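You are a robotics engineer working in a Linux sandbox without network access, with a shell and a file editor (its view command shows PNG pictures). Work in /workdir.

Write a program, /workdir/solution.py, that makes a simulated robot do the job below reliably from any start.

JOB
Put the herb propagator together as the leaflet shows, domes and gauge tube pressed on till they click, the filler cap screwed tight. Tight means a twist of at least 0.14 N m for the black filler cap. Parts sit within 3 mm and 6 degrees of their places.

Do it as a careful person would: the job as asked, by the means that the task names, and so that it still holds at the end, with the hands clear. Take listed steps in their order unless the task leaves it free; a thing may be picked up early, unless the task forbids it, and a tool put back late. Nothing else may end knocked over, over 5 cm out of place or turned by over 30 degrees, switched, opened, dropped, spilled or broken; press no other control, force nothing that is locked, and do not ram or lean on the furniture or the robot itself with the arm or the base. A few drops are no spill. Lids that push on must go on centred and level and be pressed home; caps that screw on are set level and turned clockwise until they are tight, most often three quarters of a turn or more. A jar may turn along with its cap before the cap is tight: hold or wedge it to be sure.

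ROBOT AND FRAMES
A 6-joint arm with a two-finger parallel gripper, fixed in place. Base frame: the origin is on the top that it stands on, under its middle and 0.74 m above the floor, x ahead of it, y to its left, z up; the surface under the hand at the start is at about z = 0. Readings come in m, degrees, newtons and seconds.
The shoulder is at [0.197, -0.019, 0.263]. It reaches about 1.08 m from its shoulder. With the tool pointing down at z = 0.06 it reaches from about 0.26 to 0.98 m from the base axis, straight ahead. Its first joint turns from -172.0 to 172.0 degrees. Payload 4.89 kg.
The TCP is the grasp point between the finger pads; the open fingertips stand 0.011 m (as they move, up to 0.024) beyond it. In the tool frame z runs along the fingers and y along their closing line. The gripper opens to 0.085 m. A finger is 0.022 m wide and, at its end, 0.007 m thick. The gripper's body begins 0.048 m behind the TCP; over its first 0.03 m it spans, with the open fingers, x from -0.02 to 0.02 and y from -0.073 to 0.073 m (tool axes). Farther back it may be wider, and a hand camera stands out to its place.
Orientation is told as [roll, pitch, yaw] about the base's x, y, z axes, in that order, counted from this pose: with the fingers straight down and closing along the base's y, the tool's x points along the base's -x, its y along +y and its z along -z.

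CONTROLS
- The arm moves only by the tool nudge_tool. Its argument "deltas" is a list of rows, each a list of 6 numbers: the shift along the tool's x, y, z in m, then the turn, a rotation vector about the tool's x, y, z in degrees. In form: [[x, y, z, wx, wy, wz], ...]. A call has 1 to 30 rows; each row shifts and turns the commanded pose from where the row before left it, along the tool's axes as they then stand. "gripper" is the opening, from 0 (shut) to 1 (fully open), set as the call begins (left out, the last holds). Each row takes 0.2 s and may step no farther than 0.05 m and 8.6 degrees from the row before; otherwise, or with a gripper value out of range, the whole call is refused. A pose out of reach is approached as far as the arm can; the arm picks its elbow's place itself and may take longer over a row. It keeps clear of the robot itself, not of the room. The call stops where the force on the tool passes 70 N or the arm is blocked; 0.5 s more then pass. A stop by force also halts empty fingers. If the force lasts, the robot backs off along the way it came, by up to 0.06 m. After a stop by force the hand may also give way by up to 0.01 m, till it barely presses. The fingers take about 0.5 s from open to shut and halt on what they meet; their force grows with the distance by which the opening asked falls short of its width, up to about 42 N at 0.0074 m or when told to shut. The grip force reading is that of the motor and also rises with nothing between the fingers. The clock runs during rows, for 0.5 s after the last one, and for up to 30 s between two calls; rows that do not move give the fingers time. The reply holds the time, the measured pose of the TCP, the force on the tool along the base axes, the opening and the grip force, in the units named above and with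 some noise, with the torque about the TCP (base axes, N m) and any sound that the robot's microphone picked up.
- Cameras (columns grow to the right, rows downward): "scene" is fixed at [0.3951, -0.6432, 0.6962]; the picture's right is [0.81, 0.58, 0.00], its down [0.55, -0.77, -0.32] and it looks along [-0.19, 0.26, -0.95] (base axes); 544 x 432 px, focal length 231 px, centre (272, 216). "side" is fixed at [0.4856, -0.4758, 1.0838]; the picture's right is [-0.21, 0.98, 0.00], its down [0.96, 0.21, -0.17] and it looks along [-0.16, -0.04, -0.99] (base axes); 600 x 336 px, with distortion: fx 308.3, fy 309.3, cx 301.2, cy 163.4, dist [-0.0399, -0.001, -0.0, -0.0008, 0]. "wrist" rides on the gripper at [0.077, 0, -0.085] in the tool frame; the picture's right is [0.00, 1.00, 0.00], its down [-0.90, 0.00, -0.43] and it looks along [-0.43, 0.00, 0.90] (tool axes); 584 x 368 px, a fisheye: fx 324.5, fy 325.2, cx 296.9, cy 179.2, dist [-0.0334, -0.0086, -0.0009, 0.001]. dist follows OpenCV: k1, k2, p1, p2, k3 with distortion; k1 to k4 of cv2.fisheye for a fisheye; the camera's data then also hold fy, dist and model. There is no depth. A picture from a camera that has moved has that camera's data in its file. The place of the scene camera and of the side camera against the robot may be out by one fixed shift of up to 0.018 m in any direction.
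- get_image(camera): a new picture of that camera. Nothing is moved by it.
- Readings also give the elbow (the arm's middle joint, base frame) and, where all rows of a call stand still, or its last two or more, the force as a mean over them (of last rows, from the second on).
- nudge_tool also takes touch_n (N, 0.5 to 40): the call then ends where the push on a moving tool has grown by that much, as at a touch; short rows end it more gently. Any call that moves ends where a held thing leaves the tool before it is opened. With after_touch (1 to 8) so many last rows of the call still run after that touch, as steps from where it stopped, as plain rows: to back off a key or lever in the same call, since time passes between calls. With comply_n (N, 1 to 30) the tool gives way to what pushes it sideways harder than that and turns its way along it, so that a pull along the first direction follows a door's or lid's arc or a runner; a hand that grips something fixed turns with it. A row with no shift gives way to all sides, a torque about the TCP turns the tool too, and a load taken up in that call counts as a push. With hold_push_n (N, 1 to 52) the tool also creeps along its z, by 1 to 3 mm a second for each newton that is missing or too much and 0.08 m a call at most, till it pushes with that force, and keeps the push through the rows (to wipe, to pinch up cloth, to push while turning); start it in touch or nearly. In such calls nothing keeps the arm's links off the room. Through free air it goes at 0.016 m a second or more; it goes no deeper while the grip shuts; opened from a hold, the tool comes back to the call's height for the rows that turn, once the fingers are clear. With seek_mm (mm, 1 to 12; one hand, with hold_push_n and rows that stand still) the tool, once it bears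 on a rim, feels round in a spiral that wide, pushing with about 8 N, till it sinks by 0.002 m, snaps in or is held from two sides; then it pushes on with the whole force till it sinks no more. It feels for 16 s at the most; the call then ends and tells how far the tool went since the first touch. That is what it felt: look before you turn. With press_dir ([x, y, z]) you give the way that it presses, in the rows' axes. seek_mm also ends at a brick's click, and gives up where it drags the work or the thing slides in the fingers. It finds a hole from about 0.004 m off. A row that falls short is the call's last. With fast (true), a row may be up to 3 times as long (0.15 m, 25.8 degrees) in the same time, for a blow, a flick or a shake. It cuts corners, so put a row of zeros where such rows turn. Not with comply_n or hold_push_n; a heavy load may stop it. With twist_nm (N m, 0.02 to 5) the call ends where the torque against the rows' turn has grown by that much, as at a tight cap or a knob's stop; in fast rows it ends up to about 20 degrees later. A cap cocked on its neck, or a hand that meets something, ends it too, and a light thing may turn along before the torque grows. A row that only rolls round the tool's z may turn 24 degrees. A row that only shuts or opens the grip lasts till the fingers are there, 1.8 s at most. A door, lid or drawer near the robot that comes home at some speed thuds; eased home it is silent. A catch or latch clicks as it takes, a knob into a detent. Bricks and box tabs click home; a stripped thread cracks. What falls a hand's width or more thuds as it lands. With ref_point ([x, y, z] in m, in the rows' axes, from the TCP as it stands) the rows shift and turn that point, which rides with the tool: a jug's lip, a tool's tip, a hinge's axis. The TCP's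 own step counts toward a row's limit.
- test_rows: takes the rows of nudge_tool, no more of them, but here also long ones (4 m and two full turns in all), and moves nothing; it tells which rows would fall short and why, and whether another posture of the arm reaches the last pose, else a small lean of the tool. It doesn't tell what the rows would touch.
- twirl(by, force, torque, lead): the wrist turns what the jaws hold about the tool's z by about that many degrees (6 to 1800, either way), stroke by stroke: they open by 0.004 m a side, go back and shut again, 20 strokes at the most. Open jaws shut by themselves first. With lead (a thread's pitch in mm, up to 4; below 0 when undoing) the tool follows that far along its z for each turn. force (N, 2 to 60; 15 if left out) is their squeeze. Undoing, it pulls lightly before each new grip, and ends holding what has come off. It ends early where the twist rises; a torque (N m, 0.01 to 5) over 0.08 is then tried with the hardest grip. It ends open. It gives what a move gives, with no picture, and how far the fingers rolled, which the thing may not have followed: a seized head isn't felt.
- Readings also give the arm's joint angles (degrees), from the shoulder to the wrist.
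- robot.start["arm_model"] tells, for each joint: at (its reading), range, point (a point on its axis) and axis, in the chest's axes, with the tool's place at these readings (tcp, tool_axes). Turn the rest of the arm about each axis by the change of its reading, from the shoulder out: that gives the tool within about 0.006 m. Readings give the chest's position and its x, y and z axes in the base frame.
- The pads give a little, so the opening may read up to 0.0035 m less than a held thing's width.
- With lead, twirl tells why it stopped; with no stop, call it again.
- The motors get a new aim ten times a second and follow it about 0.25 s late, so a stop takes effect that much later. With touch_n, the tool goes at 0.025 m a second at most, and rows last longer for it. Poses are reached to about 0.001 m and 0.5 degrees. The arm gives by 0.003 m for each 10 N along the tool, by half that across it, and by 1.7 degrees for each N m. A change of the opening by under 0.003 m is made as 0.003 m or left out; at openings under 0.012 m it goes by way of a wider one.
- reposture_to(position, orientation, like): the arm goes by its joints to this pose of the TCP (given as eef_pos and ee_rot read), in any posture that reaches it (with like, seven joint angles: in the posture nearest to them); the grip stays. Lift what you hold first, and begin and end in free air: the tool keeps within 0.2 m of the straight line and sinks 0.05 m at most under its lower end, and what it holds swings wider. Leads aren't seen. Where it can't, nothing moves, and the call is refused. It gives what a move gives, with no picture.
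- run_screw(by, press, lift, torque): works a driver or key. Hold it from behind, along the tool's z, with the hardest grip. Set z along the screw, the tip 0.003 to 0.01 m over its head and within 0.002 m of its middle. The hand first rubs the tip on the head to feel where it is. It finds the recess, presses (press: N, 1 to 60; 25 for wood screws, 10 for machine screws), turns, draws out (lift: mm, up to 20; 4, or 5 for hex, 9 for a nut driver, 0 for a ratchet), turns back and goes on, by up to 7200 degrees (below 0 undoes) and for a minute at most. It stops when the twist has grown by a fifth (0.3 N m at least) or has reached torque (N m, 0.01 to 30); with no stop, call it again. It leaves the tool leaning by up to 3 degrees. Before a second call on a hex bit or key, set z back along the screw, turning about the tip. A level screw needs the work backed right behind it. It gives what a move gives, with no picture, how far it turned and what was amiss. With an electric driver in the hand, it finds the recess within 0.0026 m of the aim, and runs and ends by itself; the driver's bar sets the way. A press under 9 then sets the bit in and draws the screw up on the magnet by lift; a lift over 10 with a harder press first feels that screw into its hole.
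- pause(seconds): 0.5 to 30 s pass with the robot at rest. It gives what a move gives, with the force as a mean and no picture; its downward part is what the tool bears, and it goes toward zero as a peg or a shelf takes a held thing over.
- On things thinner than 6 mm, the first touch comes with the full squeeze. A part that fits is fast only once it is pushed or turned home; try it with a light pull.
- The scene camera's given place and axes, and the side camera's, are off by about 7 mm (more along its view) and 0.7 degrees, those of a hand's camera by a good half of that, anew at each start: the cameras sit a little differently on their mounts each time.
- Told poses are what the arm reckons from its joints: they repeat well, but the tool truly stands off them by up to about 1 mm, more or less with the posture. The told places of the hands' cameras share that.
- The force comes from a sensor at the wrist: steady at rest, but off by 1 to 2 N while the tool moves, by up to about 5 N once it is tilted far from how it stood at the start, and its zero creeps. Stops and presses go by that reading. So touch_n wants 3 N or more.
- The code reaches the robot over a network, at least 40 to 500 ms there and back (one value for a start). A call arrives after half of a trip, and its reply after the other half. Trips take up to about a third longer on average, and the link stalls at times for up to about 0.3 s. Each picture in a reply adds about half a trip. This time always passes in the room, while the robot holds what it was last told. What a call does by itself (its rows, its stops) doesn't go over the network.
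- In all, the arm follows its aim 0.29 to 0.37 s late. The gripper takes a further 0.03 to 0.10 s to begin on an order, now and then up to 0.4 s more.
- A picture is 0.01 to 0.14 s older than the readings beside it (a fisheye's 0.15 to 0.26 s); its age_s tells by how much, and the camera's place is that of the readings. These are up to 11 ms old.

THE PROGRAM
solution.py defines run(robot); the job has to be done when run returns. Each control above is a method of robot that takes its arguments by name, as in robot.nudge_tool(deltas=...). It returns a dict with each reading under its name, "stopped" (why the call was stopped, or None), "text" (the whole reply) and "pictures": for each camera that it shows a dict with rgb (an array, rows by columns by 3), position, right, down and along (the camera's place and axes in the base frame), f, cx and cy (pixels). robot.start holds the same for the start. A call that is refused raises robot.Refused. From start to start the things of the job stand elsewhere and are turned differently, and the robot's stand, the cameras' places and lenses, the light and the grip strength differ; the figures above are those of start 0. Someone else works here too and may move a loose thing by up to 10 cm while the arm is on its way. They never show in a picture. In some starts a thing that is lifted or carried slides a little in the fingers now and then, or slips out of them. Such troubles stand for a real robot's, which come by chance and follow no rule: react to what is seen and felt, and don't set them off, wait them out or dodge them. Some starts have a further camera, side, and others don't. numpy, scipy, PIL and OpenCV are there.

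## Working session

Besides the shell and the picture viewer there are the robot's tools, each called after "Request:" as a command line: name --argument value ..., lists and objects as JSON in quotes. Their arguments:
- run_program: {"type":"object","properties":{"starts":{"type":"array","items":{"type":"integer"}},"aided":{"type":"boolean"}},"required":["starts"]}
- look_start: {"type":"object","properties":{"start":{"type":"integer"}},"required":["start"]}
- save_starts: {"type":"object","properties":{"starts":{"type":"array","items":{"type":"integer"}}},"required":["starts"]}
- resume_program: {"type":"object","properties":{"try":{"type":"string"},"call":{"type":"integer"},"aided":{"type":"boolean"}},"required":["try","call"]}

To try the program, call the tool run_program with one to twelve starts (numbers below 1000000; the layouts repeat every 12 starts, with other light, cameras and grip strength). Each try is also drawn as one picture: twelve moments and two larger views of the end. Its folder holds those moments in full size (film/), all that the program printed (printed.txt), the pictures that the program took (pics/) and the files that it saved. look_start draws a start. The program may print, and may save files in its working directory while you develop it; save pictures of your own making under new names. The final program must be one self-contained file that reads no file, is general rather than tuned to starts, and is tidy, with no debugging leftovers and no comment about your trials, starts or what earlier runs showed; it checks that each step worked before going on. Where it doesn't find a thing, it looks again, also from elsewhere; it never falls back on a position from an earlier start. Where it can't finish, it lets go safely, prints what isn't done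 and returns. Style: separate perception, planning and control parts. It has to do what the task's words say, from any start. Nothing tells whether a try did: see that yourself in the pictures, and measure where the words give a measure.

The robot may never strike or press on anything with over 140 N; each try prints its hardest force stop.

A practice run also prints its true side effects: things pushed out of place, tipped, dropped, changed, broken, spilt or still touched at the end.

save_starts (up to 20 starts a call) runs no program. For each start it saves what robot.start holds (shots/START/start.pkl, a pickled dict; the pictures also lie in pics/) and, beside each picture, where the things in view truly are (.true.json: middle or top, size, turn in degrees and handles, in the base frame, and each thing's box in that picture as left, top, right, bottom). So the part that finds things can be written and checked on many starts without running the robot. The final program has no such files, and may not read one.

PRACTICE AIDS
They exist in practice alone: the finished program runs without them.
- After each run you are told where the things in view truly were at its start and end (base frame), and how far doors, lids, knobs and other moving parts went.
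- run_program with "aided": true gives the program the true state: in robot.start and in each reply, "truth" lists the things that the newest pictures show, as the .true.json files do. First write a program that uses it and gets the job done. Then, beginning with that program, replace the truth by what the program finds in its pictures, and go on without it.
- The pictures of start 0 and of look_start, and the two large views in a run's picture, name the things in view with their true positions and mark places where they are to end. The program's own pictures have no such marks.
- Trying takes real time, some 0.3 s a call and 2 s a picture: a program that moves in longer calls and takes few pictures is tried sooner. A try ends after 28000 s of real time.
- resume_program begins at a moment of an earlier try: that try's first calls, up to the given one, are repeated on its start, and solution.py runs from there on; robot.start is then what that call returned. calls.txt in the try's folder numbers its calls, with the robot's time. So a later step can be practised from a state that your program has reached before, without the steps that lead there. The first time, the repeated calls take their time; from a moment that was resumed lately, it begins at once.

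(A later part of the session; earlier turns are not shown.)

```bash
cd /workdir && cat src/4_planning.py
```

```text
# ======================================================================================================
# Planning
# ======================================================================================================

FIRST_JOINT = np.array([0.06, 0, 0.263])
UPPER_ARM, FOREARM, SIDE_STEP, WRIST_LINK, HAND_LENGTH = 0.425, 0.392, 0.134, 0.1, 0.242
JOINT_RANGE = np.array([(-122, -90, 16, -60, 15, -171), (116, 105, 159, 265, 165, 171)])
FOREARM_RADII = (0.062, 0.064, 0.064, 0.058, 0.05, 0.046, 0.05, 0.06, 0.069, 0.071, 0.064)
FOREARM_PADDING = 0.02              # by so much these balls are wider than the forearm's tube
LINK_BALLS = [np.array([(0, 0.145, z, 0.078) for z in np.linspace(0, UPPER_ARM, 9)]),
              np.array([(0, 0.007, z, radius) for z, radius in zip(np.linspace(0, FOREARM, 11), FOREARM_RADII)]
                       + [(0, 0.05, 0, 0.062), (0, -0.02, FOREARM, 0.046)]),
              np.array([(0, -0.06, 0, 0.052)] + [(0, 0, z, 0.052) for z in (-0.02, 0.02, 0.06, 0.105)])]
ROW_LENGTH, ROW_ANGLE = 0.045, 8.0
APPROACH = 0.08                     # how far the hand stands back from a part to look at it
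ROOM = 0.012                        # what is kept free round the robot on its way
TRAVEL_HEIGHT = 0.085               # hand and load pass over anything that stands loose on the top


def link_frames(joints):
    """The poses of the upper arm, the forearm, the wrist and the tool."""
    base, shoulder, elbow, pitch, sway, roll = joints
    upper = shift(*FIRST_JOINT) @ turn(z=base) @ turn(y=shoulder)
    fore = upper @ shift(z=UPPER_ARM) @ turn(y=elbow)
    wrist = fore @ shift(y=SIDE_STEP, z=FOREARM) @ turn(y=90 - pitch)
    tool = wrist @ shift(z=WRIST_LINK) @ turn(y=90) @ turn(x=sway - 90) @ turn(z=roll) @ shift(z=HAND_LENGTH)
    return upper, fore, wrist, tool


def solve_joints(tool):
    """The joint angles, with the elbow up, that bring the tool to a pose; None if there are none."""
    wrist = carry(tool, (0, 0, -HAND_LENGTH)) - FIRST_JOINT
    if np.hypot(*wrist[:2]) < SIDE_STEP + 0.02:
        return None
    base = heading(wrist) - np.degrees(np.arcsin(SIDE_STEP / np.hypot(*wrist[:2])))
    across, _, fingers = (turn(z=-base) @ tool)[:3, :3].T
    link = unit(np.array([-fingers[2], 0, fingers[0]]))
    out, _, up = carry(turn(z=-base), wrist) - WRIST_LINK * link
    cosine = (out ** 2 + up ** 2 - UPPER_ARM ** 2 - FOREARM ** 2) / (2 * UPPER_ARM * FOREARM)
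    if abs(cosine) > 1:
        return None
    elbow = np.degrees(np.arccos(cosine))
    shoulder = heading((up, out)) - heading((UPPER_ARM + FOREARM * cosine, FOREARM * np.sqrt(1 - cosine ** 2)))
    pitch = shoulder + elbow + heading(link[::2])
    roll = heading((-across @ link, across @ np.cross(link, fingers)))
    joints = np.array([(base + 180) % 360 - 180, shoulder, elbow, pitch, np.degrees(np.arccos(fingers[1])), roll])
    return joints if (joints >= JOINT_RANGE[0]).all() and (joints <= JOINT_RANGE[1]).all() else None


def placed(pose, balls):
    return np.column_stack([carry(pose, balls[:, :3]), balls[:, 3]])


def least_gap(balls, obstacles):
    return min((thing.distance(balls[:, :3], 0.09) - balls[:, 3]).min() for thing in obstacles)


def gap_between(balls, others):
    return (np.linalg.norm(balls[:, None, :3] - others[:, :3], axis=2) - balls[:, 3:] - others[:, 3]).min()


def robot_gap(tools, opening, obstacles):
    """The least room round the hand and the arm over these poses of the tool; below 0 if one is out of reach."""
    hand, arm = [], []
    for tool in tools:
        joints = solve_joints(tool)
        if joints is None:
            return -1.0
        upper, fore, wrist = (placed(frame, balls) for frame, balls in zip(link_frames(joints), LINK_BALLS))
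        body = placed(tool, WRIST_BALLS)
        if min(gap_between(body, upper), gap_between(body[3:], fore) + FOREARM_PADDING) < 0:
            return -1.0
        hand += [placed(tool, hand_balls(round(opening, 3))), body]
        arm += [upper[3:], fore, wrist]
    balls = np.concatenate(hand + arm)
    return min(least_gap(balls, obstacles), (balls[:, 2] - balls[:, 3]).min())


@dataclass
class Load:
    """A thing in the fingers."""
    thing: Thing
    in_tool: np.ndarray
    width: float
    taken_at: np.ndarray = None     # the pose of the tool as the fingers shut
    as_taken: np.ndarray = None     # its pose in the tool before it was lifted

    @property
    def grip(self):
        return Grip(inverse(self.in_tool), self.width, 0.0)

    def gap(self, tools, obstacles):
        points = np.concatenate([carry(tool @ self.in_tool, self.thing.shape.surface) for tool in tools])
        return least_gap(np.column_stack([points, np.zeros(len(points))]), obstacles)


def straight_line(start, end, length=ROW_LENGTH, angle=ROW_ANGLE):
    """Poses, a row apart, from one pose (left out) to another."""
    step, (distance, swing) = difference(start, end), separation(start, end)
    count = 1 + int(max(distance / length, swing / angle))
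    return [start @ displacement(step * index / count) for index in range(1, count + 1)]


def joint_line(start, end):
    """Poses, a row apart, along which all joints turn evenly; None if an end is out of reach."""
    first, last = solve_joints(start), solve_joints(end)
    if first is None or last is None:
        return None
    poses, share = [start], 0.0
    while share < 1:
        step = 1 - share
        while True:
            pose = link_frames(first + (share + step) * (last - first))[-1]
            excess = max(np.divide(separation(poses[-1], pose), (ROW_LENGTH, ROW_ANGLE)))
            if excess <= 1 and step * abs(last - first).max() < 12:
                break
            step /= max(1.03 * excess, 1.1)
        poses.append(pose)
        share += step + 1e-9
    return poses[1:]


def routes(start, end, opening, obstacles, load=None):
    """Ways between two poses that keep well clear of everything, the lowest first; each is legs of poses."""
    def gap(poses):
        return min(robot_gap(poses, opening, obstacles), load.gap(poses, obstacles) if load else 1.0)

    def raised(pose, height, pull):
        lowest = carry(pose, hand_balls(round(opening, 3))[:, :3])[:, 2].min()
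        if load:
            lowest = min(lowest, carry(pose @ load.in_tool, load.thing.shape.corners)[:, 2].min())
        outward = pose[:2, 3] - FIRST_JOINT[:2]
        return shift(*pull * (0.55 * unit(outward) - outward), max(0.0, height - lowest)) @ pose

    def room_at(pose):
        """The room to keep on the way from a pose that may itself have little."""
        room = gap([pose])
        return min(ROOM, room - 0.3 * abs(room) - 0.0003)

    def climb(pose):
        """Short steps that lead from a tight place up and into the open."""
        steps = [shift(*0.012 * unit(np.array(way))) for way in product((-1, 0, 1), (-1, 0, 1), (0, 1)) if any(way)]
        steps += [shift(*FIRST_JOINT) @ turn(z=angle) @ shift(*-FIRST_JOINT) for angle in (1.5, -1.5)]
        poses, room = [pose], room_at(pose)
        while len(poses) < 25 and gap(straight_line(poses[-1], raised(poses[-1], TRAVEL_HEIGHT, 0), 0.02)) < ROOM:
            rated = [(gap([step @ poses[-1]]), step @ poses[-1]) for step in steps]
            least, best = max(rated, key=lambda option: min(option[0], 2 * ROOM) + 0.3 * option[1][2, 3])
            if least < room:
                break
            poses.append(best)
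        return poses

    def way_up(poses, height, pull):
        top = raised(poses[-1], height, pull)
        return gap([top]) >= ROOM and gap(straight_line(poses[-1], top, 0.02)) >= room_at(poses[-1]) and [top]

    heights = TRAVEL_HEIGHT + np.array([0, 0.025, 0.05, 0.08, 0.12, 0.17, 0.25, 0.33])
    for cramped in (False, True):
        leaving, coming = (climb(pose) if cramped else [pose] for pose in (start, end))
        for height, pull in product(heights, (0, 0.25, 0.6)):
            first = way_up(leaving, height, pull)
            last = first and way_up(coming, height, pull)
            middle = last and joint_line(*first, *last)
            if middle and gap(middle) >= ROOM:
                legs = [leaving[1:], *straight_legs(leaving[-1], *first), middle, *straight_legs(*last, coming[-1]),
                        coming[-2::-1]]
                yield [leg for leg in legs if leg]


def halts(start, end):
    """Poses for a detour: in the open, or where only the first joint has yet to turn or only it has turned."""
    first, last = solve_joints(start), solve_joints(end)
    if first is None or last is None:
        return []
    base, *_, roll = (first + last) / 2
    postures = [(share * base, 15, 100, 115, 90, roll) for share in (1.0, 0.75, 0.5)]
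    corners = [(last[0], *first[1:]), (first[0], *last[1:])]
    return [link_frames(joints)[-1] for joints in postures] + [shift(z=0.1) @ link_frames(joints)[-1] for joints in corners]


def ways(start, end, *conditions):
    """A few routes between two poses, and then detours."""
    yield from islice(routes(start, end, *conditions), 5)
    for halt in halts(start, end):
        for there, onward in zip(routes(start, halt, *conditions), islice(routes(halt, end, *conditions), 1)):
            yield there + onward


def straight_legs(*corners):
    return [straight_line(start, end, 0.03) for start, end in zip(corners, corners[1:]) if not np.allclose(start, end)]


def standing_back(tool):
    return tool @ shift(z=-APPROACH)


@dataclass(eq=False)
class Grip:
    pose: np.ndarray                # of the tool, in the part's frame
    width: float
    cost: float                     # how much less sure it is than the best one
    rough: bool = False             # then the part shifts as the fingers shut, and is only taken elsewhere


def both_ways(*tilts):
    return sorted({sign * tilt for tilt in tilts for sign in (1, -1)}, key=abs)


def grips(frame, width, depth, tilts, cost=0.0):
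    """Grips that close along a frame's y, lean about it and reach a depth past its origin (millimetres)."""
    reach = shift(z=depth * MM - fingertip(width * MM))
    return [Grip(frame @ TOOL_DOWN @ turn(y=tilt) @ reach, width * MM, cost) for tilt in tilts]


def grips_down_to(floor, width, tilts, cost=0.0):
    """Grips on an upright round part that keep the pads' lowest corner at a height and near its axis."""
    def corner(tilt):
        side = 1 if tilt >= 0 else -1
        return shift(side * (PAD - 19 * abs(tilt) / 90) * MM, 0, floor * MM), shift(side * PAD * MM)

    return [Grip(low @ TOOL_DOWN @ turn(y=tilt) @ middle @ shift(z=-fingertip(width * MM)), width * MM, cost)
            for tilt in tilts for low, middle in [corner(tilt)]]


def grips_across(height, width, past, tilts, cost=0.0):
    """Grips on a round part that may be lying: the pads' leading corner goes only so far past its axis."""
    return [grip for tilt, angle in zip(tilts, np.radians(np.abs(tilts)))
            for grip in grips(shift(z=height * MM), width, (past - PAD * abs(np.cos(angle))) / np.sin(angle), [tilt], cost)]


PAD = 11                            # half a finger's breadth, in millimetres
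LEANS, ACROSS = both_ways(0, 10, 20, 30, 45, 60), both_ways(45, 60, 75, 90, 105, 120, 135)
WICK_BY_SIDE = [grip for x, side in product((0, 40, -40, 70, -70), (1, -1))
                for grip in grips(shift(x * MM, side * 17 * MM, 9.2 * MM) @ turn(x=-90 * side), 18.4, 14, [0])]
WICK_BY_END = grips(shift(75 * MM) @ turn(x=180), 34, 9.5, [60])
GRIPS = {
    WICK: [grip for x, depth in product((0, 30, -30, 60, -60), (9.5, 5.5))
           for grip in grips(shift(x * MM, 0, 18.5 * MM), 34, depth, LEANS[:9], abs(x) / 60 + (9.5 - depth) / 2)]
    + [replace(grip, rough=True) for x, roll in product((0, 40, -40), (12, -12))
       for grip in grips(shift(x * MM, 0, 18.5 * MM) @ turn(x=roll), 35, 9, LEANS[:3], 2 + abs(x) / 60)]
    + [grip for x in (0, 50, -50) for grip in grips(shift(x * MM) @ turn(x=180), 34, 9.5, LEANS[:7])]
    + WICK_BY_SIDE + WICK_BY_END,
    FLOAT: grips_down_to(47, 6, LEANS + both_ways(75)) + grips_across(30, 6, 5, ACROSS[:8], 3)
    + [replace(grip, rough=True) for grip in grips_down_to(3, 29.6, both_ways(30, 45, 60), 1)
       + grips(shift(z=7.4 * MM) @ turn(x=90), 14.8, -4.5, [0], 4)],
    DECK: [grip for side in (90, -90) for grip in grips(shift(7.5 * MM, 0, 19 * MM) @ turn(z=side), 29, 12, [0])]
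    + [replace(grip, pose=shift(RING_PLACES[YELLOW] * MM) @ turn(z=side) @ grip.pose)
       for side in (0, 180, 30, 210, -30, 150) for grip in grips_down_to(8, 55.2, LEANS[:9], 2)],
    TUBE: grips_down_to(34, 24.6, LEANS[:5]) + grips_across(29, 24.6, 8, both_ways(30) + ACROSS)
    + grips_across(27, 24.6, 5, ACROSS, 3) + grips(shift(z=24 * MM) @ turn(x=90), 50, 3, [0], 2),
    CAP: grips_down_to(5, 35.6, LEANS + both_ways(68, 75)) + grips(shift(z=8 * MM) @ turn(x=90), 16, 6, [0], 3)
    + [replace(grip, pose=CAP_OVER @ grip.pose) for grip in grips_down_to(5, 35.6, both_ways(30, 45, 60), 1)],
    DOME: grips_down_to(52.5, 14, LEANS + both_ways(75)) + grips_down_to(14, 53, both_ways(45, 60, 70, 78), 4)
    + grips_across(20, 53, 10, ACROSS[:8], 4),
    **{shape: grips_down_to(42.5, 56, LEANS + both_ways(75)) + grips_across(44, 56, 10, ACROSS[2:], 3)
       for shape in POTS.values()},
}
GRIPS = {shape: [grip for grip in options if least_gap(placed(grip.pose, WRIST_BALLS), [Thing("", shape, np.eye(4))]) > 0]
         for shape, options in GRIPS.items()}       # the wrist and its camera keep clear of a long part
REACHING_ROOM, RELEASE_ROOM = 0.018, 0.006          # how much wider than the part the fingers open


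@dataclass
class Site:
    """A pose at which a part is to be taken or left, and what limits the hand there."""
    part: Thing
    pose: np.ndarray
    obstacles: list
    leaving: bool = False           # then the part comes down from above
    is_tight: bool = False          # then, as in leaving, the fingers open only a little
    is_seat: bool = False           # then the grip has to be sure, and upright enough to press
    shunned: list = ()              # poses of the tool that have gone wrong
    margin: float = 0.001           # the least room round the robot

    def opening(self, width):
        return min(width + (RELEASE_ROOM if self.leaving or self.is_tight else REACHING_ROOM), FULL_OPENING)

    def failures(self, tool):
        return sum((np.array(separation(tool, other)) < (0.015, 25)).all() for other in self.shunned)

    def gap(self, tool, width):
        """The least room round the robot as it comes and goes."""
        opening = self.opening(width)
        above = [shift(z=height) @ tool for height in (0, 0.03, 0.07)]
        least = 1.0
        for tools, breadth in (([tool], opening), ([tool @ shift(z=-0.025), standing_back(tool)], opening),
                               (above if self.leaving else [tool], width)):
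            least = least if least < 0 else min(least, robot_gap(tools, breadth, self.obstacles))
        return least

    def candidates(self, grip):
        """The poses (cost, tool) in reach that hold the part in a grip, the cheapest first."""
        rated = []
        for likeness in () if grip.rough and self.is_seat else self.part.shape.likenesses:
            tool = self.pose @ likeness @ grip.pose
            slant = lean(tool @ TOOL_DOWN)
            joints = solve_joints(tool) if slant <= (47 if self.is_seat else 80) else None
            if joints is not None and (self.is_seat or self.failures(tool) < 2):
                cost = grip.cost + (slant / 25) ** 2 + slant / 50 + (joints[5] / 200) ** 2
                rated.append((cost + 10 * self.failures(tool), tool))
        return sorted(rated, key=lambda hold: hold[0])

    def hold(self, grip, budget=np.inf):
        """The cheapest (cost, tool) that holds the part in a grip and touches nothing; or None."""
        best = None
        for cost, tool in self.candidates(grip):
            if cost >= budget:
                break
            gap = self.gap(tool, grip.width)
            cost += 0.006 / np.clip(gap, 1e-6, 0.02) - 0.3
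            if gap > self.margin and cost < budget:
                best, budget = (cost, tool), cost
        return best


def plan_transfer(start, goal):
    """The grip, and the tool's pose at the start, that best take a part from one site to another; or None."""
    def least_cost(site, grip):
        return min((cost for cost, _ in site.candidates(grip)), default=np.inf)

    bounds = [(least_cost(start, grip), least_cost(goal, grip), grip) for grip in GRIPS[start.part.shape]]
    best, budget = None, np.inf
    for first, last, grip in sorted(bounds, key=lambda bound: bound[0] + bound[1]):
        pick = first + last < budget and start.hold(grip, budget - last)
        place = pick and goal.hold(grip, budget - pick[0])
        if place:
            best, budget = (grip, pick[1]), pick[0] + place[0]
    return best


def free_spots(top, near, obstacles):
    """Places on the bare top with room for the arm, well apart; the near, open and surest ones first."""
    grid = np.array(list(product(np.arange(-0.8, 0.8, 0.025), np.arange(-0.8, 0.8, 0.025), [0.01])))
    points = grid[abs(np.linalg.norm(grid, axis=1) - 0.58) < 0.2] + FIRST_JOINT * (1, 1, 0)
    room = np.min([thing.distance(points, 0.1) for thing in obstacles], 0)
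    beyond = np.maximum([-top.depth(point) for point in points], 0)
    costs = np.linalg.norm(points - near, axis=1) + 3 * beyond + 8 * np.maximum(0.09 - room, 0)
    wanted, spots = (room > 0.055) & (beyond < 0.1), []
    for x, y, _ in points[wanted][np.argsort(costs[wanted])]:
        hand = shift(x, y, 0.05) @ turn(z=heading((x, y))) @ TOOL_DOWN
        if all(np.hypot(x - other[0], y - other[1]) > 0.06 for other in spots):
            if top.bareness((x, y), 0.07) > 0.95 and robot_gap([hand], 0.05, obstacles) > ROOM:
                spots.append((x, y))
                yield x, y


def resting_places(part, attitudes, top, obstacles):
    """Poses in which a part can be put down on the bare top, clear of everything."""
    shape, spots = part.shape, list(islice(free_spots(top, part.middle, obstacles), 9))
    for attitude, spot in product(attitudes, spots):
        for angle in (0,) if shape.spin == 0 and lean(attitude) < 1 else range(0, 360, 45):
            pose = shape.resting(turn(z=angle) @ attitude, *spot)
            points = carry(pose, shape.surface)
            if least_distance(points, obstacles) > 0.025 and top.bareness_under(points) > 0.95:
                yield pose


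def plan_stopover(start, goal, poses):
    """A site on the top where a part can be left, and taken again in a grip that suits its goal; or None."""
    options = GRIPS[start.part.shape]
    lasts, poses = [grip for grip in options if goal.hold(grip)], list(poses)
    for budget in (6, 12, 20):
        firsts = [grip for grip in options if start.hold(grip, budget)]
        for pose in poses if firsts else ():
            stopover = replace(start, pose=pose, leaving=True)
            if any(replace(start, pose=pose).hold(grip, budget) for grip in lasts) and any(map(stopover.hold, firsts)):
                return stopover
    return None


def is_in_way(other, site):
    """Whether another thing keeps the hand from a grip that it could otherwise take at a site."""
    freed = replace(site, obstacles=[thing for thing in site.obstacles if thing is not other])
    return any(freed.hold(grip, 20) and not site.hold(grip, 20) for grip in GRIPS[site.part.shape])


def slides(site, top):
    """Level shifts over the bare top that take a part into the open, the most promising first."""
    def remoteness(place):
        return min((np.linalg.norm(place[:2] - spot) for spot in spots), default=0.0)

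    points, middle, rated = carry(site.pose, site.part.shape.surface), site.part.middle, []
    spots = list(islice(free_spots(top, middle, site.obstacles), 20))
    room = min(least_distance(points, site.obstacles), 0.002) - 0.0015
    for angle in range(0, 360, 15):
        options = []
        for slide in carry(turn(z=angle), [(length, 0, 0) for length in (0.05, 0.1, 0.16)]):
            gaps = [least_distance(points + share * slide, site.obstacles) for share in np.linspace(0.1, 1, 10)]
            is_on_top = top.depth(middle + slide) > min(0.0, top.depth(middle)) - 0.02
            is_handier = remoteness(middle + slide) < max(remoteness(middle), 0.15)
            if min(gaps) > room and is_on_top and is_handier and top.bareness_under(points + slide) > 0.9:
                merit = min(gaps[-1], 0.06) - 0.15 * np.linalg.norm(slide) - 0.3 * remoteness(middle + slide)
                options.append((merit, slide))
        rated += [best_of(options)] if options else []
    return [slide for _, slide in sorted(rated, key=lambda option: -option[0])]


def plan_shove(site, top):
    """The tool's poses (start, end) between which shut fingers push a part out of a cramped place; or None."""
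    part, angles = site.part, range(0, 360, 45)
    body = carry(site.pose, part.shape.solids[0].corners)
    turns = [turn(z=side) @ turn(y=slant) @ turn(z=roll) @ TOOL_DOWN @ shift(z=-fingertip(0.0))
             for slant, side, roll in product((0, 25, 45, 65), angles, angles) if slant or not side]
    for slide, share in product(slides(site, top), (0.4, 0.7)):
        tip = np.array([[*body[:, :2].mean(0), body[:, 2].min() + share * np.ptp(body[:, 2])]])
        while part.distance(tip)[0] < 0.01:
            tip -= 0.002 * unit(slide)
        for start in shift(*tip[0]) @ turns if least_distance(tip + (0, 0, 0.01), site.obstacles) > 0.009 else ():
            while least_gap(placed(start, hand_balls(0.0)), [part]) < 0.003:
                start = shift(*-0.005 * unit(slide)) @ start
            end = shift(*slide) @ start
            paths = ([start], [standing_back(start)], [*straight_line(start, end, 0.02), standing_back(end)])
            if all(robot_gap(path, 0.0, site.obstacles) > 0.002 for path in paths) and not site.failures(start):
                if robot_gap([start @ shift(z=-back) for back in (0.01, 0.03, 0.05)], 0.0, [part]) > 0.001:
                    return start, end
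    return None


def swivel(tool, pose):
    """The tool's poses that lay the wick down round its lower end, while its upper end turns in the fingers."""
    def about(point, angle):
        return shift(*point) @ turn(*angle * axis) @ shift(*-point)

    foot, head = sorted(carry(pose, [(-0.095, 0, 0), (0.095, 0, 0)]), key=lambda end: end[2])
    axis, pads = unit(np.cross(head - foot, (0, 0, -1))), carry(tool, (0, 0, 0.012))
    return [about(foot, angle) @ about(pads, -2 * angle) @ tool for angle in np.linspace(0, 38, 11)]


def plan_righting(sites):
    """The first of some sites with the wick aslant from which it can be laid down upright; or None."""
    def suits(site, grip):
        hold = site.hold(grip)
        return hold and (grip in WICK_BY_SIDE or robot_gap(swivel(hold[1], site.pose), 0.04, site.obstacles) > 0)

    return next((site for site in sites if any(suits(site, grip) for grip in WICK_BY_SIDE + WICK_BY_END)), None)


def viewpoints(part, height, start, others):
    """Poses of the tool from which the hand camera looks down on a part from a height, the handiest first."""
    target, rated, now = part.middle, [], solve_joints(start)
    beside = [other for other in others if in_sight(np.array([target]), target + (0, 0, height), [other])[0]]
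    for side, slope, roll in product(range(0, 360, 30), (25.5, 5, 40, 55), (0, 45, -45, 90, -90)):
        camera = (shift(*target) @ turn(z=side) @ TOOL_DOWN @ turn(y=-slope) @ turn(z=90 + roll)
                  @ shift(z=-height / np.cos(np.radians(slope))))
        tool = camera @ inverse(CAMERA_IN_TOOL)
        joints = solve_joints(tool)
        if joints is not None:
            way = 0 if now is None else abs(joints - now).max()
            rated.append((lean(tool @ TOOL_DOWN) / 12 + (slope / 35) ** 2 + way / 120 + (joints[5] / 170) ** 2, tool))
    for _, tool in sorted(rated, key=lambda option: option[0]):
        if robot_gap([tool], FULL_OPENING, [part, *others]) > 0.015:
            if in_sight(np.array([target]), camera_place(tool), beside)[0]:
                yield tool


def handy(place):
    """The point on the top nearest to a place over which the arm is neither folded nor stretched."""
    outward = place[:2] - FIRST_JOINT[:2]
    return np.r_[FIRST_JOINT[:2] + unit(outward) * np.clip(np.linalg.norm(outward), 0.42, 0.7), 0]


def lookouts(place, height, start):
    """Four poses over a place, or as near it as is handy, that look to all sides."""
    over = shift(*handy(place)) @ shift(z=height)
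    ahead = solve_joints(over @ turn(z=heading(place)) @ TOOL_DOWN)
    if ahead is None:
        return []
    poses = [over @ turn(z=ahead[0] - roll) @ TOOL_DOWN for roll in (-135, -45, 45, 135)]
    return sorted([poses, poses[::-1]], key=lambda order: abs(solve_joints(order[0]) - solve_joints(start))[5])[0]


def offsets_round(tool, radius=0.0016):
    """Level shifts that search round the tool's place, first where its camera judges worst, and lead back."""
    ahead = heading(tool[:3, 1]) + 90
    return [carry(turn(z=ahead + angle), (radius, 0, 0))[:2] for angle in (0, 180, 60, 240, 120, 300)] + [(0, 0)]


def nearest_likeness(shape, goal, pose):
    """Of all poses in which the shape looks as it does at the goal, the one nearest to a pose."""
    relative = inverse(goal) @ pose
    angle = heading((relative[0, 0] + relative[1, 1], relative[1, 0] - relative[0, 1]))
    if shape.spin:
        angle = round(angle * shape.spin / 360) * 360 / shape.spin
    return goal @ turn(z=angle)


@dataclass
class Step:
    """One step of the leaflet. Heights count from the seat."""
    part: Thing
    base: Thing                     # what the part goes onto
    seat: tuple                     # its place there, in millimetres
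    clear: float                    # at this height it is above all that it might meet
    near: float                     # and at this one just above what guides it
    fastening: str = None
    slack: float = 0.002            # if it bears higher than this, it has missed its seat

    @property
    def goal(self):
        return self.base.pose @ shift(*np.array(self.seat) * MM)


def leaflet_steps(trough):
    deck = Thing("pot deck", DECK)
    names = {ORANGE: "orange", YELLOW: "yellow", BLUE: "blue"}
    pots = {colour: Thing(f"{name} pot", POTS[colour]) for colour, name in names.items()}
    return [Step(Thing("wick bar", WICK), trough, (0, 0, 5.8), 0.07, 0.01),
            Step(Thing("float", FLOAT), trough, (135, 0, 6), 0.07, 0.01),
            Step(deck, trough, (28.5, 0, 46.3), 0.06, 0.033, slack=0.003),
            Step(Thing("gauge tube", TUBE), deck, (COLLAR_PLACE, 0, 5.2), 0.045, 0.017, "click", 0.006),
            Step(Thing("filler cap", CAP), trough, (NECK_PLACE, 0, 61.3), 0.045, 0.016, "screw", 0.0035),
            *(Step(pot, deck, (RING_PLACES[colour], 0, -21.4), 0.065, 0.025, slack=0.003)
              for colour, pot in pots.items()),
            *(Step(Thing(f"dome of the {pot.name}", DOME), pot, (0, 0, 47), 0.045, 0.013, "click", 0.003)
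              for pot in pots.values())]
```

```bash
cd /workdir && cat src/5_control.py; sed -n 1,260p src/6_job.py
```

```text
# ======================================================================================================
# Control
# ======================================================================================================

TOUCH, LIGHT_TOUCH = 5, 3           # newtons


class Arm:
    """Moves the hand and keeps the latest readings. The aim is the pose that the arm was last told."""

    def __init__(self, robot):
        self.robot, self.clicks = robot, 0
        self.note(robot.start)
        self.aim = self.pose

    def note(self, reply):
        roll, pitch, yaw = reply["ee_rot"]
        self.pose = shift(*reply["eef_pos"]) @ turn(z=yaw) @ turn(y=pitch) @ turn(x=roll) @ TOOL_DOWN
        self.width, self.squeeze, self.reply = reply["width"], reply["finger_force"], reply
        self.clicks += any(sound in str(reply.get("heard")) for sound in ("snap", "click"))

    def picture(self):
        return self.robot.get_image(camera="wrist")["pictures"]["wrist"]

    def rows_through(self, poses):
        return [difference(start, end).tolist() for start, end in zip([self.aim] + poses, poses)]

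    def allows(self, poses):
        """Whether the arm's own check finds a way through these poses in reach and clear of the robot."""
        rows = self.rows_through(poses[::-1 - len(poses) // 30][::-1])
        return "fall short" not in self.robot.test_rows(deltas=rows)["text"]

    def send(self, poses, **options):
        """Runs through poses that lie a row apart. Returns why it ended early, or None."""
        for first in range(0, len(poses), 30):
            batch = poses[first:first + 30]
            self.note(self.robot.nudge_tool(deltas=self.rows_through(batch), **options))
            distance, angle = separation(self.pose, batch[-1])
            self.aim = (batch[-1] if angle < 1 else self.pose).copy()
            if self.reply["stopped"] or distance > 0.0025:
                self.aim[:3, 3] = self.pose[:3, 3]
            if self.reply["stopped"] or distance > 0.015 or angle > 4:
                return self.reply["stopped"] or "it fell short"
        return None

    def follow(self, legs, **options):
        """Goes through free air, with a short rest at the end of each leg."""
        end = legs[-1][-1]
        failure = self.send([pose for leg in legs for pose in leg + leg[-1:]] + [end], **options)
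        if not failure and not np.allclose(self.aim, end):
            failure = self.send(straight_line(self.aim, end) + [end] * 2)
        if failure:
            raise Trouble(f"the arm stopped on its way ({failure})")

    def move(self, pose, **options):
        self.follow([straight_line(self.aim, pose)], **options)

    def withdraw(self, pose):
        """Goes toward a pose as far as the arm can."""
        self.send(straight_line(self.aim, pose, 0.02) + [pose] * 2, touch_n=3 * TOUCH)

    def adjust(self, pose):
        """Brings the measured pose to a nearby one, in spite of the friction in the joints."""
        for _ in range(4):
            distance, angle = separation(self.pose, pose)
            if distance > 0.0003 or angle > 0.3:
                self.move(pose @ inverse(self.pose) @ self.aim)

    def feel(self, pose, stride=0.01, force=TOUCH):
        """Goes slowly toward a pose, a stride in each row; returns whether something was in the way."""
        return bool(self.send(straight_line(self.aim, pose, stride) + [pose] * 2, touch_n=force))

    def set_fingers(self, opening):
        """Opens or shuts the fingers; a stop by force halts them, so they are then told again."""
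        for _ in range(3):
            if not self.send([self.aim] * 3, gripper=min(opening / FULL_OPENING, 1.0)):
                break

    def shut(self, width):
        """Shuts the fingers on something of this width, gently, by way of a halt just short of it."""
        self.set_fingers(width + 0.004)
        self.set_fingers(0.0)

    def holds(self, width):
        return self.squeeze > 5 and abs(self.width - width) < min(0.0045, width / 2)

    def press(self, force, **options):
        """Pushes straight down with a force, whichever way the hand leans."""
        self.send([self.aim] * 12, hold_push_n=force, press_dir=(-self.aim[2, :3]).tolist(), **options)
        self.aim = self.pose

    def twirl(self, angle, torque):
        """Turns what lies between the fingers; returns how far they rolled, and whether the torque was met."""
        self.note(self.robot.twirl(by=angle, force=30, torque=torque, lead=np.copysign(3, angle)))
        self.aim = self.pose
        return self.reply.get("fingers rolled", 0.0), "twist" in (self.reply["stopped"] or "")


# ======================================================================================================
# The job
# ======================================================================================================

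SURVEY_HEIGHT, CLOSE = 0.37, 0.2    # of the hand as it surveys the top, and of the camera as it inspects a part
ATTEMPTS = 10
FOUND, FOUND_ASKEW = 0.55, 0.45     # the least score of a search on the top, and of one among other things
CAP_TORQUE = 0.3                    # newton metres


class Job:
    def __init__(self, robot):
        self.arm, self.scene = Arm(robot), Scene()
        self.trough = Thing("trough", TROUGH)
        self.steps = leaflet_steps(self.trough)
        self.scene.things += [self.trough] + [step.part for step in self.steps]
        self.load, self.troubles = None, (Trouble, robot.Refused)
        self.shunned = []                           # holds that went wrong
        self.fallen = set()                         # parts that may lie any way up
        self.lodged = set()                         # parts that were left on the assembly
        self.fastened = set()                       # parts that have clicked or been screwed tight

    # ---- moving and looking

    def look(self):
        if self.load:
            self.load.thing.pose = self.arm.pose @ self.load.in_tool
        return View(self.arm.picture(), self.scene.mount, self.arm.width)

    def obstacles(self):
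        return self.scene.others(self.load and self.load.thing)

    def site(self, part, pose=None, **limits):
        return Site(part, part.pose if pose is None else pose, self.scene.others(part), shunned=self.shunned, **limits)

    def seat(self, step):
        return self.site(step.part, step.goal, leaving=True, is_seat=True)

    def travel(self, pose, opening=FULL_OPENING, onward=()):
        """Takes the hand to a pose, if there is a clear way there and onward. Empty fingers open as asked."""
        breadth = self.load.width if self.load else max(opening, self.arm.width)
        for legs in ways(self.arm.aim, pose, breadth, self.obstacles(), self.load):
            if self.arm.allows([*chain(*legs), *onward]):
                self.arm.follow(legs, **{} if self.load else {"gripper": min(opening / FULL_OPENING, 1.0)})
                return True
        return False

    def look_round(self, place, height=SURVEY_HEIGHT):
        return [self.look() for pose in lookouts(place, height, self.arm.aim) if self.travel(pose)]

    def views_of(self, part, *heights):
        """Views down onto a part from these heights, each from another side, as far as the arm gets there."""
        eyes = []
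        for height in heights:
            poses = (pose for pose in viewpoints(part, height, self.arm.aim, self.scene.others(part))
                     if all(np.linalg.norm(camera_place(pose) - eye) > 0.53 * height for eye in eyes))
            if any(map(self.travel, islice(poses, 12))):
                eyes.append(camera_place(self.arm.aim))
                yield self.look()

    def stations(self):
        """Places over the top from which to search it."""
        centre = self.trough.middle
        places = [carry(shift(*centre) @ turn(z=angle), (0.33, 0, 0)) for angle in (0, 180, 60, 240, 120, 300)]
        return [centre] + [place for place in map(handy, places) if self.scene.top.bareness(place, 0.15) > 0.6]

    # ---- finding things

    def find_trough(self):
        """Goes over the top till the hand camera shows the trough; returns views all round it."""
        views = [View(picture, opening=self.arm.width if name == "wrist" else None)
                 for name, picture in self.arm.robot.start["pictures"].items()]
        glimpses = [pose[:3, 3] for _, pose in detect(sights_of(views, STAND), TROUGH, np.eye(4))[:2]]
        self.arm.withdraw(shift(z=max(0.0, SURVEY_HEIGHT - self.arm.aim[2, 3])) @ self.arm.aim)
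        sweep = [carry(turn(z=angle), self.arm.aim[:3, 3]) for angle in (0, 40, -40, 80, -80, 120, -120)]
        top = Top(views)
        for place in map(handy, glimpses + sweep):
            if top.bareness(place, 0.15) < 0.3 and np.linalg.norm((place - self.arm.aim[:3, 3])[:2]) > 0.1:
                continue
            views = self.look_round(place)
            top.note(views)
            matches = detect(sights_of(views, STAND), TROUGH, np.eye(4))
            if matches and matches[0][0] > FOUND:
                self.trough.pose = matches[0][1]
                near = np.linalg.norm((handy(self.trough.middle) - place)[:2]) < 0.1
                return views if near else self.look_round(self.trough.middle)
        raise Trouble("the trough is not to be seen")

    def survey(self):
        """Finds the trough and the leaflet, calibrates the hand camera, and then finds every part."""
        views = self.find_trough()
        self.scene.assembly[self.trough] = None
        agreement, pose = detect_leaflet(sights_of(views, self.scene.others()))
        if agreement > 0.35:
            self.scene.things += [Thing("leaflet", LEAFLET, pose), Thing("wall", WALL, pose)]
        if self.scene.calibrate(views, self.look_round(self.trough.middle, 0.17), self.trough) < 0.8:
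            raise Trouble("the pictures of the trough do not agree")
        missing = sorted((step.part for step in self.steps), key=lambda part: -part.shape.radius)
        missing = [part for part in missing if not self.spot(views, part)]
        for station in self.stations()[1:]:
            if missing:
                views = self.look_round(station)
                missing = [part for part in missing if not self.spot(views, part)]
        for thing in self.scene.others(*STAND):
            if thing.shape is not WALL:
                self.scene.top.extend(thing)

    def spot(self, views, part, reach=np.inf):
        """Looks for a loose part in views; returns whether it is there."""
        attitudes = [np.eye(4)] + (part.shape.rests if part in self.fallen or part.shape is TUBE else [])
        score, pose = self.scene.search(views, part, attitudes, reach)
        if score > FOUND:
            part.pose = pose
        return score > FOUND

    def inspect(self, part, reach):
        """Looks for a part round where it was last seen, till a close view shows it; returns whether one did."""
        for view in self.views_of(part, CLOSE, 0.28, 0.34, CLOSE):
            expected = part.middle
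            if not self.spot([view], part, reach):
                continue
            if view.eye[2] - expected[2] > 1.1 * CLOSE or np.linalg.norm(part.middle - expected) > 0.05:
                view = next(self.views_of(part, CLOSE), None)
                if view is None or not self.spot([view], part, 0.13):
                    continue
            self.check_neighbours(view, part)
            return True
        return False

    def inspect_all_round(self, part, is_seen):
        """Looks from several sides whether a part leans or lies on other things; returns whether it does."""
        views = list(self.views_of(part, *[CLOSE if is_seen else 0.28] * 3))
        if len(views) < 2:
            return False
        level, _ = self.scene.search(views, part, [], 0.0)
        score, pose = self.scene.search_askew(views, part, 0.03 if is_seen else 0.15)
        if score > max(FOUND_ASKEW, level + 0.06):
            part.pose = pose
        return part.pose is pose

    def pin_down(self, part, reach):
        """Finds just how a part lies round where it was last seen; returns whether it is there."""
        is_seen = self.inspect(part, reach)
        if part in self.fallen:
            is_seen |= self.inspect_all_round(part, is_seen)
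            if is_seen and part.shape is CAP:
                self.find_mouth(part)
        return is_seen

    def find_mouth(self, cap):
        """Looks at a fallen cap from several sides till one of its faces shows which way round it lies."""
        poses = (cap_pose_by_mouth(view, cap.pose) for view in self.views_of(cap, *[CLOSE] * 5))
        cap.pose = next((pose for pose in poses if pose is not None), cap.pose)

    def examine(self, part):
        """Looks down on a part that was left on the assembly; returns whether it is still about there."""
        for view in self.views_of(part, CLOSE, CLOSE):
            self.scene.follow_assembly([view], self.trough)
            if self.scene.settle([view], [part], ASKEW) > LEAST_SUPPORT:
                return True
        return False

    def find(self, part):
        """Makes sure where a loose part is: close by, and if need be all over the top."""
        if part in self.lodged and self.examine(part):
            return
        self.lodged.discard(part)
        if part.pose is not None and self.pin_down(part, 0.3 if part in self.fallen else 0.13):
            return
        self.fallen.add(part)
        for station in self.stations():
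            part.pose = None
            if self.spot(self.look_round(station), part) and self.pin_down(part, 0.13):
                return
        part.pose = None
        raise Trouble("it is not to be seen")

    def find_assembly(self):
        """Finds the trough anew, with all that is in it."""
        things = list(self.scene.assembly)
        key = next((thing for thing in things if thing.shape is DECK), self.trough)
        score, pose = self.scene.search(self.look_round(self.trough.middle), key, [np.eye(4)], 0.15)
        if score > FOUND:
            set_poses(things, [pose @ inverse(key.pose) @ thing.pose for thing in things])

    def check_neighbours(self, view, part):
        """Notes whether a loose thing near a part has been moved."""
        for other in self.scene.neighbours(part, 0.19):
            points = carry(other.pose, other.shape.surface)
            if (view.shows(points) & in_sight(points, view.eye, self.scene.others(other))).mean() > 0.7:
                if self.scene.settle([view], [other], STANDING) < 0.55:
                    self.spot([view], other, 0.13)

    # ---- taking and leaving

    def reach_round(self, part, tool, opening):
        """Brings the open fingers round a part, and watches that it stays where it is meanwhile."""
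        if not self.travel(standing_back(tool), opening, [tool]):
            self.shunned.append(tool)
            raise Trouble("there is no clear way to it")
        for back in (0.035, 0.0):
            if self.arm.feel(tool @ shift(z=-back)):
                self.shunned.append(tool)
                self.fallen.add(part)
                raise Trouble("the hand met something")
            before = part.pose
            support = self.scene.settle([self.look()], [part], STANDING)
            if support < 0.8 * LEAST_SUPPORT or separation(before, part.pose)[0] > 0.006:
                part.pose = before
                self.shunned.append(tool)
                raise Trouble("it is no longer where it was")
            tool = part.pose @ inverse(before) @ tool
        if separation(self.arm.pose, tool)[0] > 0.0015:
            self.arm.feel(tool @ inverse(self.arm.pose) @ self.arm.aim)
        return tool

    def grasp(self, site, grip, tool):
        """Shuts the fingers on a part, and looks how it sits in them while its height is still sure."""
        part = site.part
        tool = self.reach_round(part, tool, site.opening(grip.width))
        self.arm.shut(grip.width)
        if not self.arm.holds(grip.width):
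            self.arm.set_fingers(site.opening(grip.width))
            self.fallen.add(part)
            raise Trouble("the fingers did not close on it")
        along, _, deep = difference(self.arm.pose, tool)[:3]
        self.load = Load(part, shift(along, 0, deep) @ inverse(tool) @ part.pose, self.arm.width, self.arm.pose)
        self.lodged.discard(part)
        self.scene.settle([self.look()], [part], STANDING)
        self.load.in_tool = self.load.as_taken = inverse(self.arm.pose) @ part.pose

    def shove(self, part, stroke):
        """Pushes a part along with shut fingers."""
        start, end = stroke
        self.shunned.append(start)
        self.fallen.add(part)
        self.arm.set_fingers(0.0)
        if self.travel(standing_back(start), 0.0, stroke):
            if not self.arm.feel(start):
                self.arm.feel(end)
                part.pose = shift(*(self.arm.pose - start)[:2, 3]) @ part.pose
            self.arm.withdraw(standing_back(self.arm.aim))

    def restage(self, start, goal):
        """Moves a part to a place on the top from which it can be taken to a goal; returns whether there is one."""
        stopover = plan_stopover(start, goal, self.resting_places(start.part))
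        if stopover:
            self.grasp(start, *plan_transfer(start, stopover))
            self.put_down(chain([stopover.pose], self.resting_places(start.part)))
        return bool(stopover)

    def make_room(self, part):
        """Moves a neighbour that keeps the hand from a part, or else pushes the part into the open."""
        def move_one_of(others):
            return any(self.restage(site, site) for site in map(self.site, others))

        neighbours = self.scene.neighbours(part, 0.13)
        if not move_one_of(other for other in neighbours if is_in_way(other, self.site(part, is_tight=True))):
```

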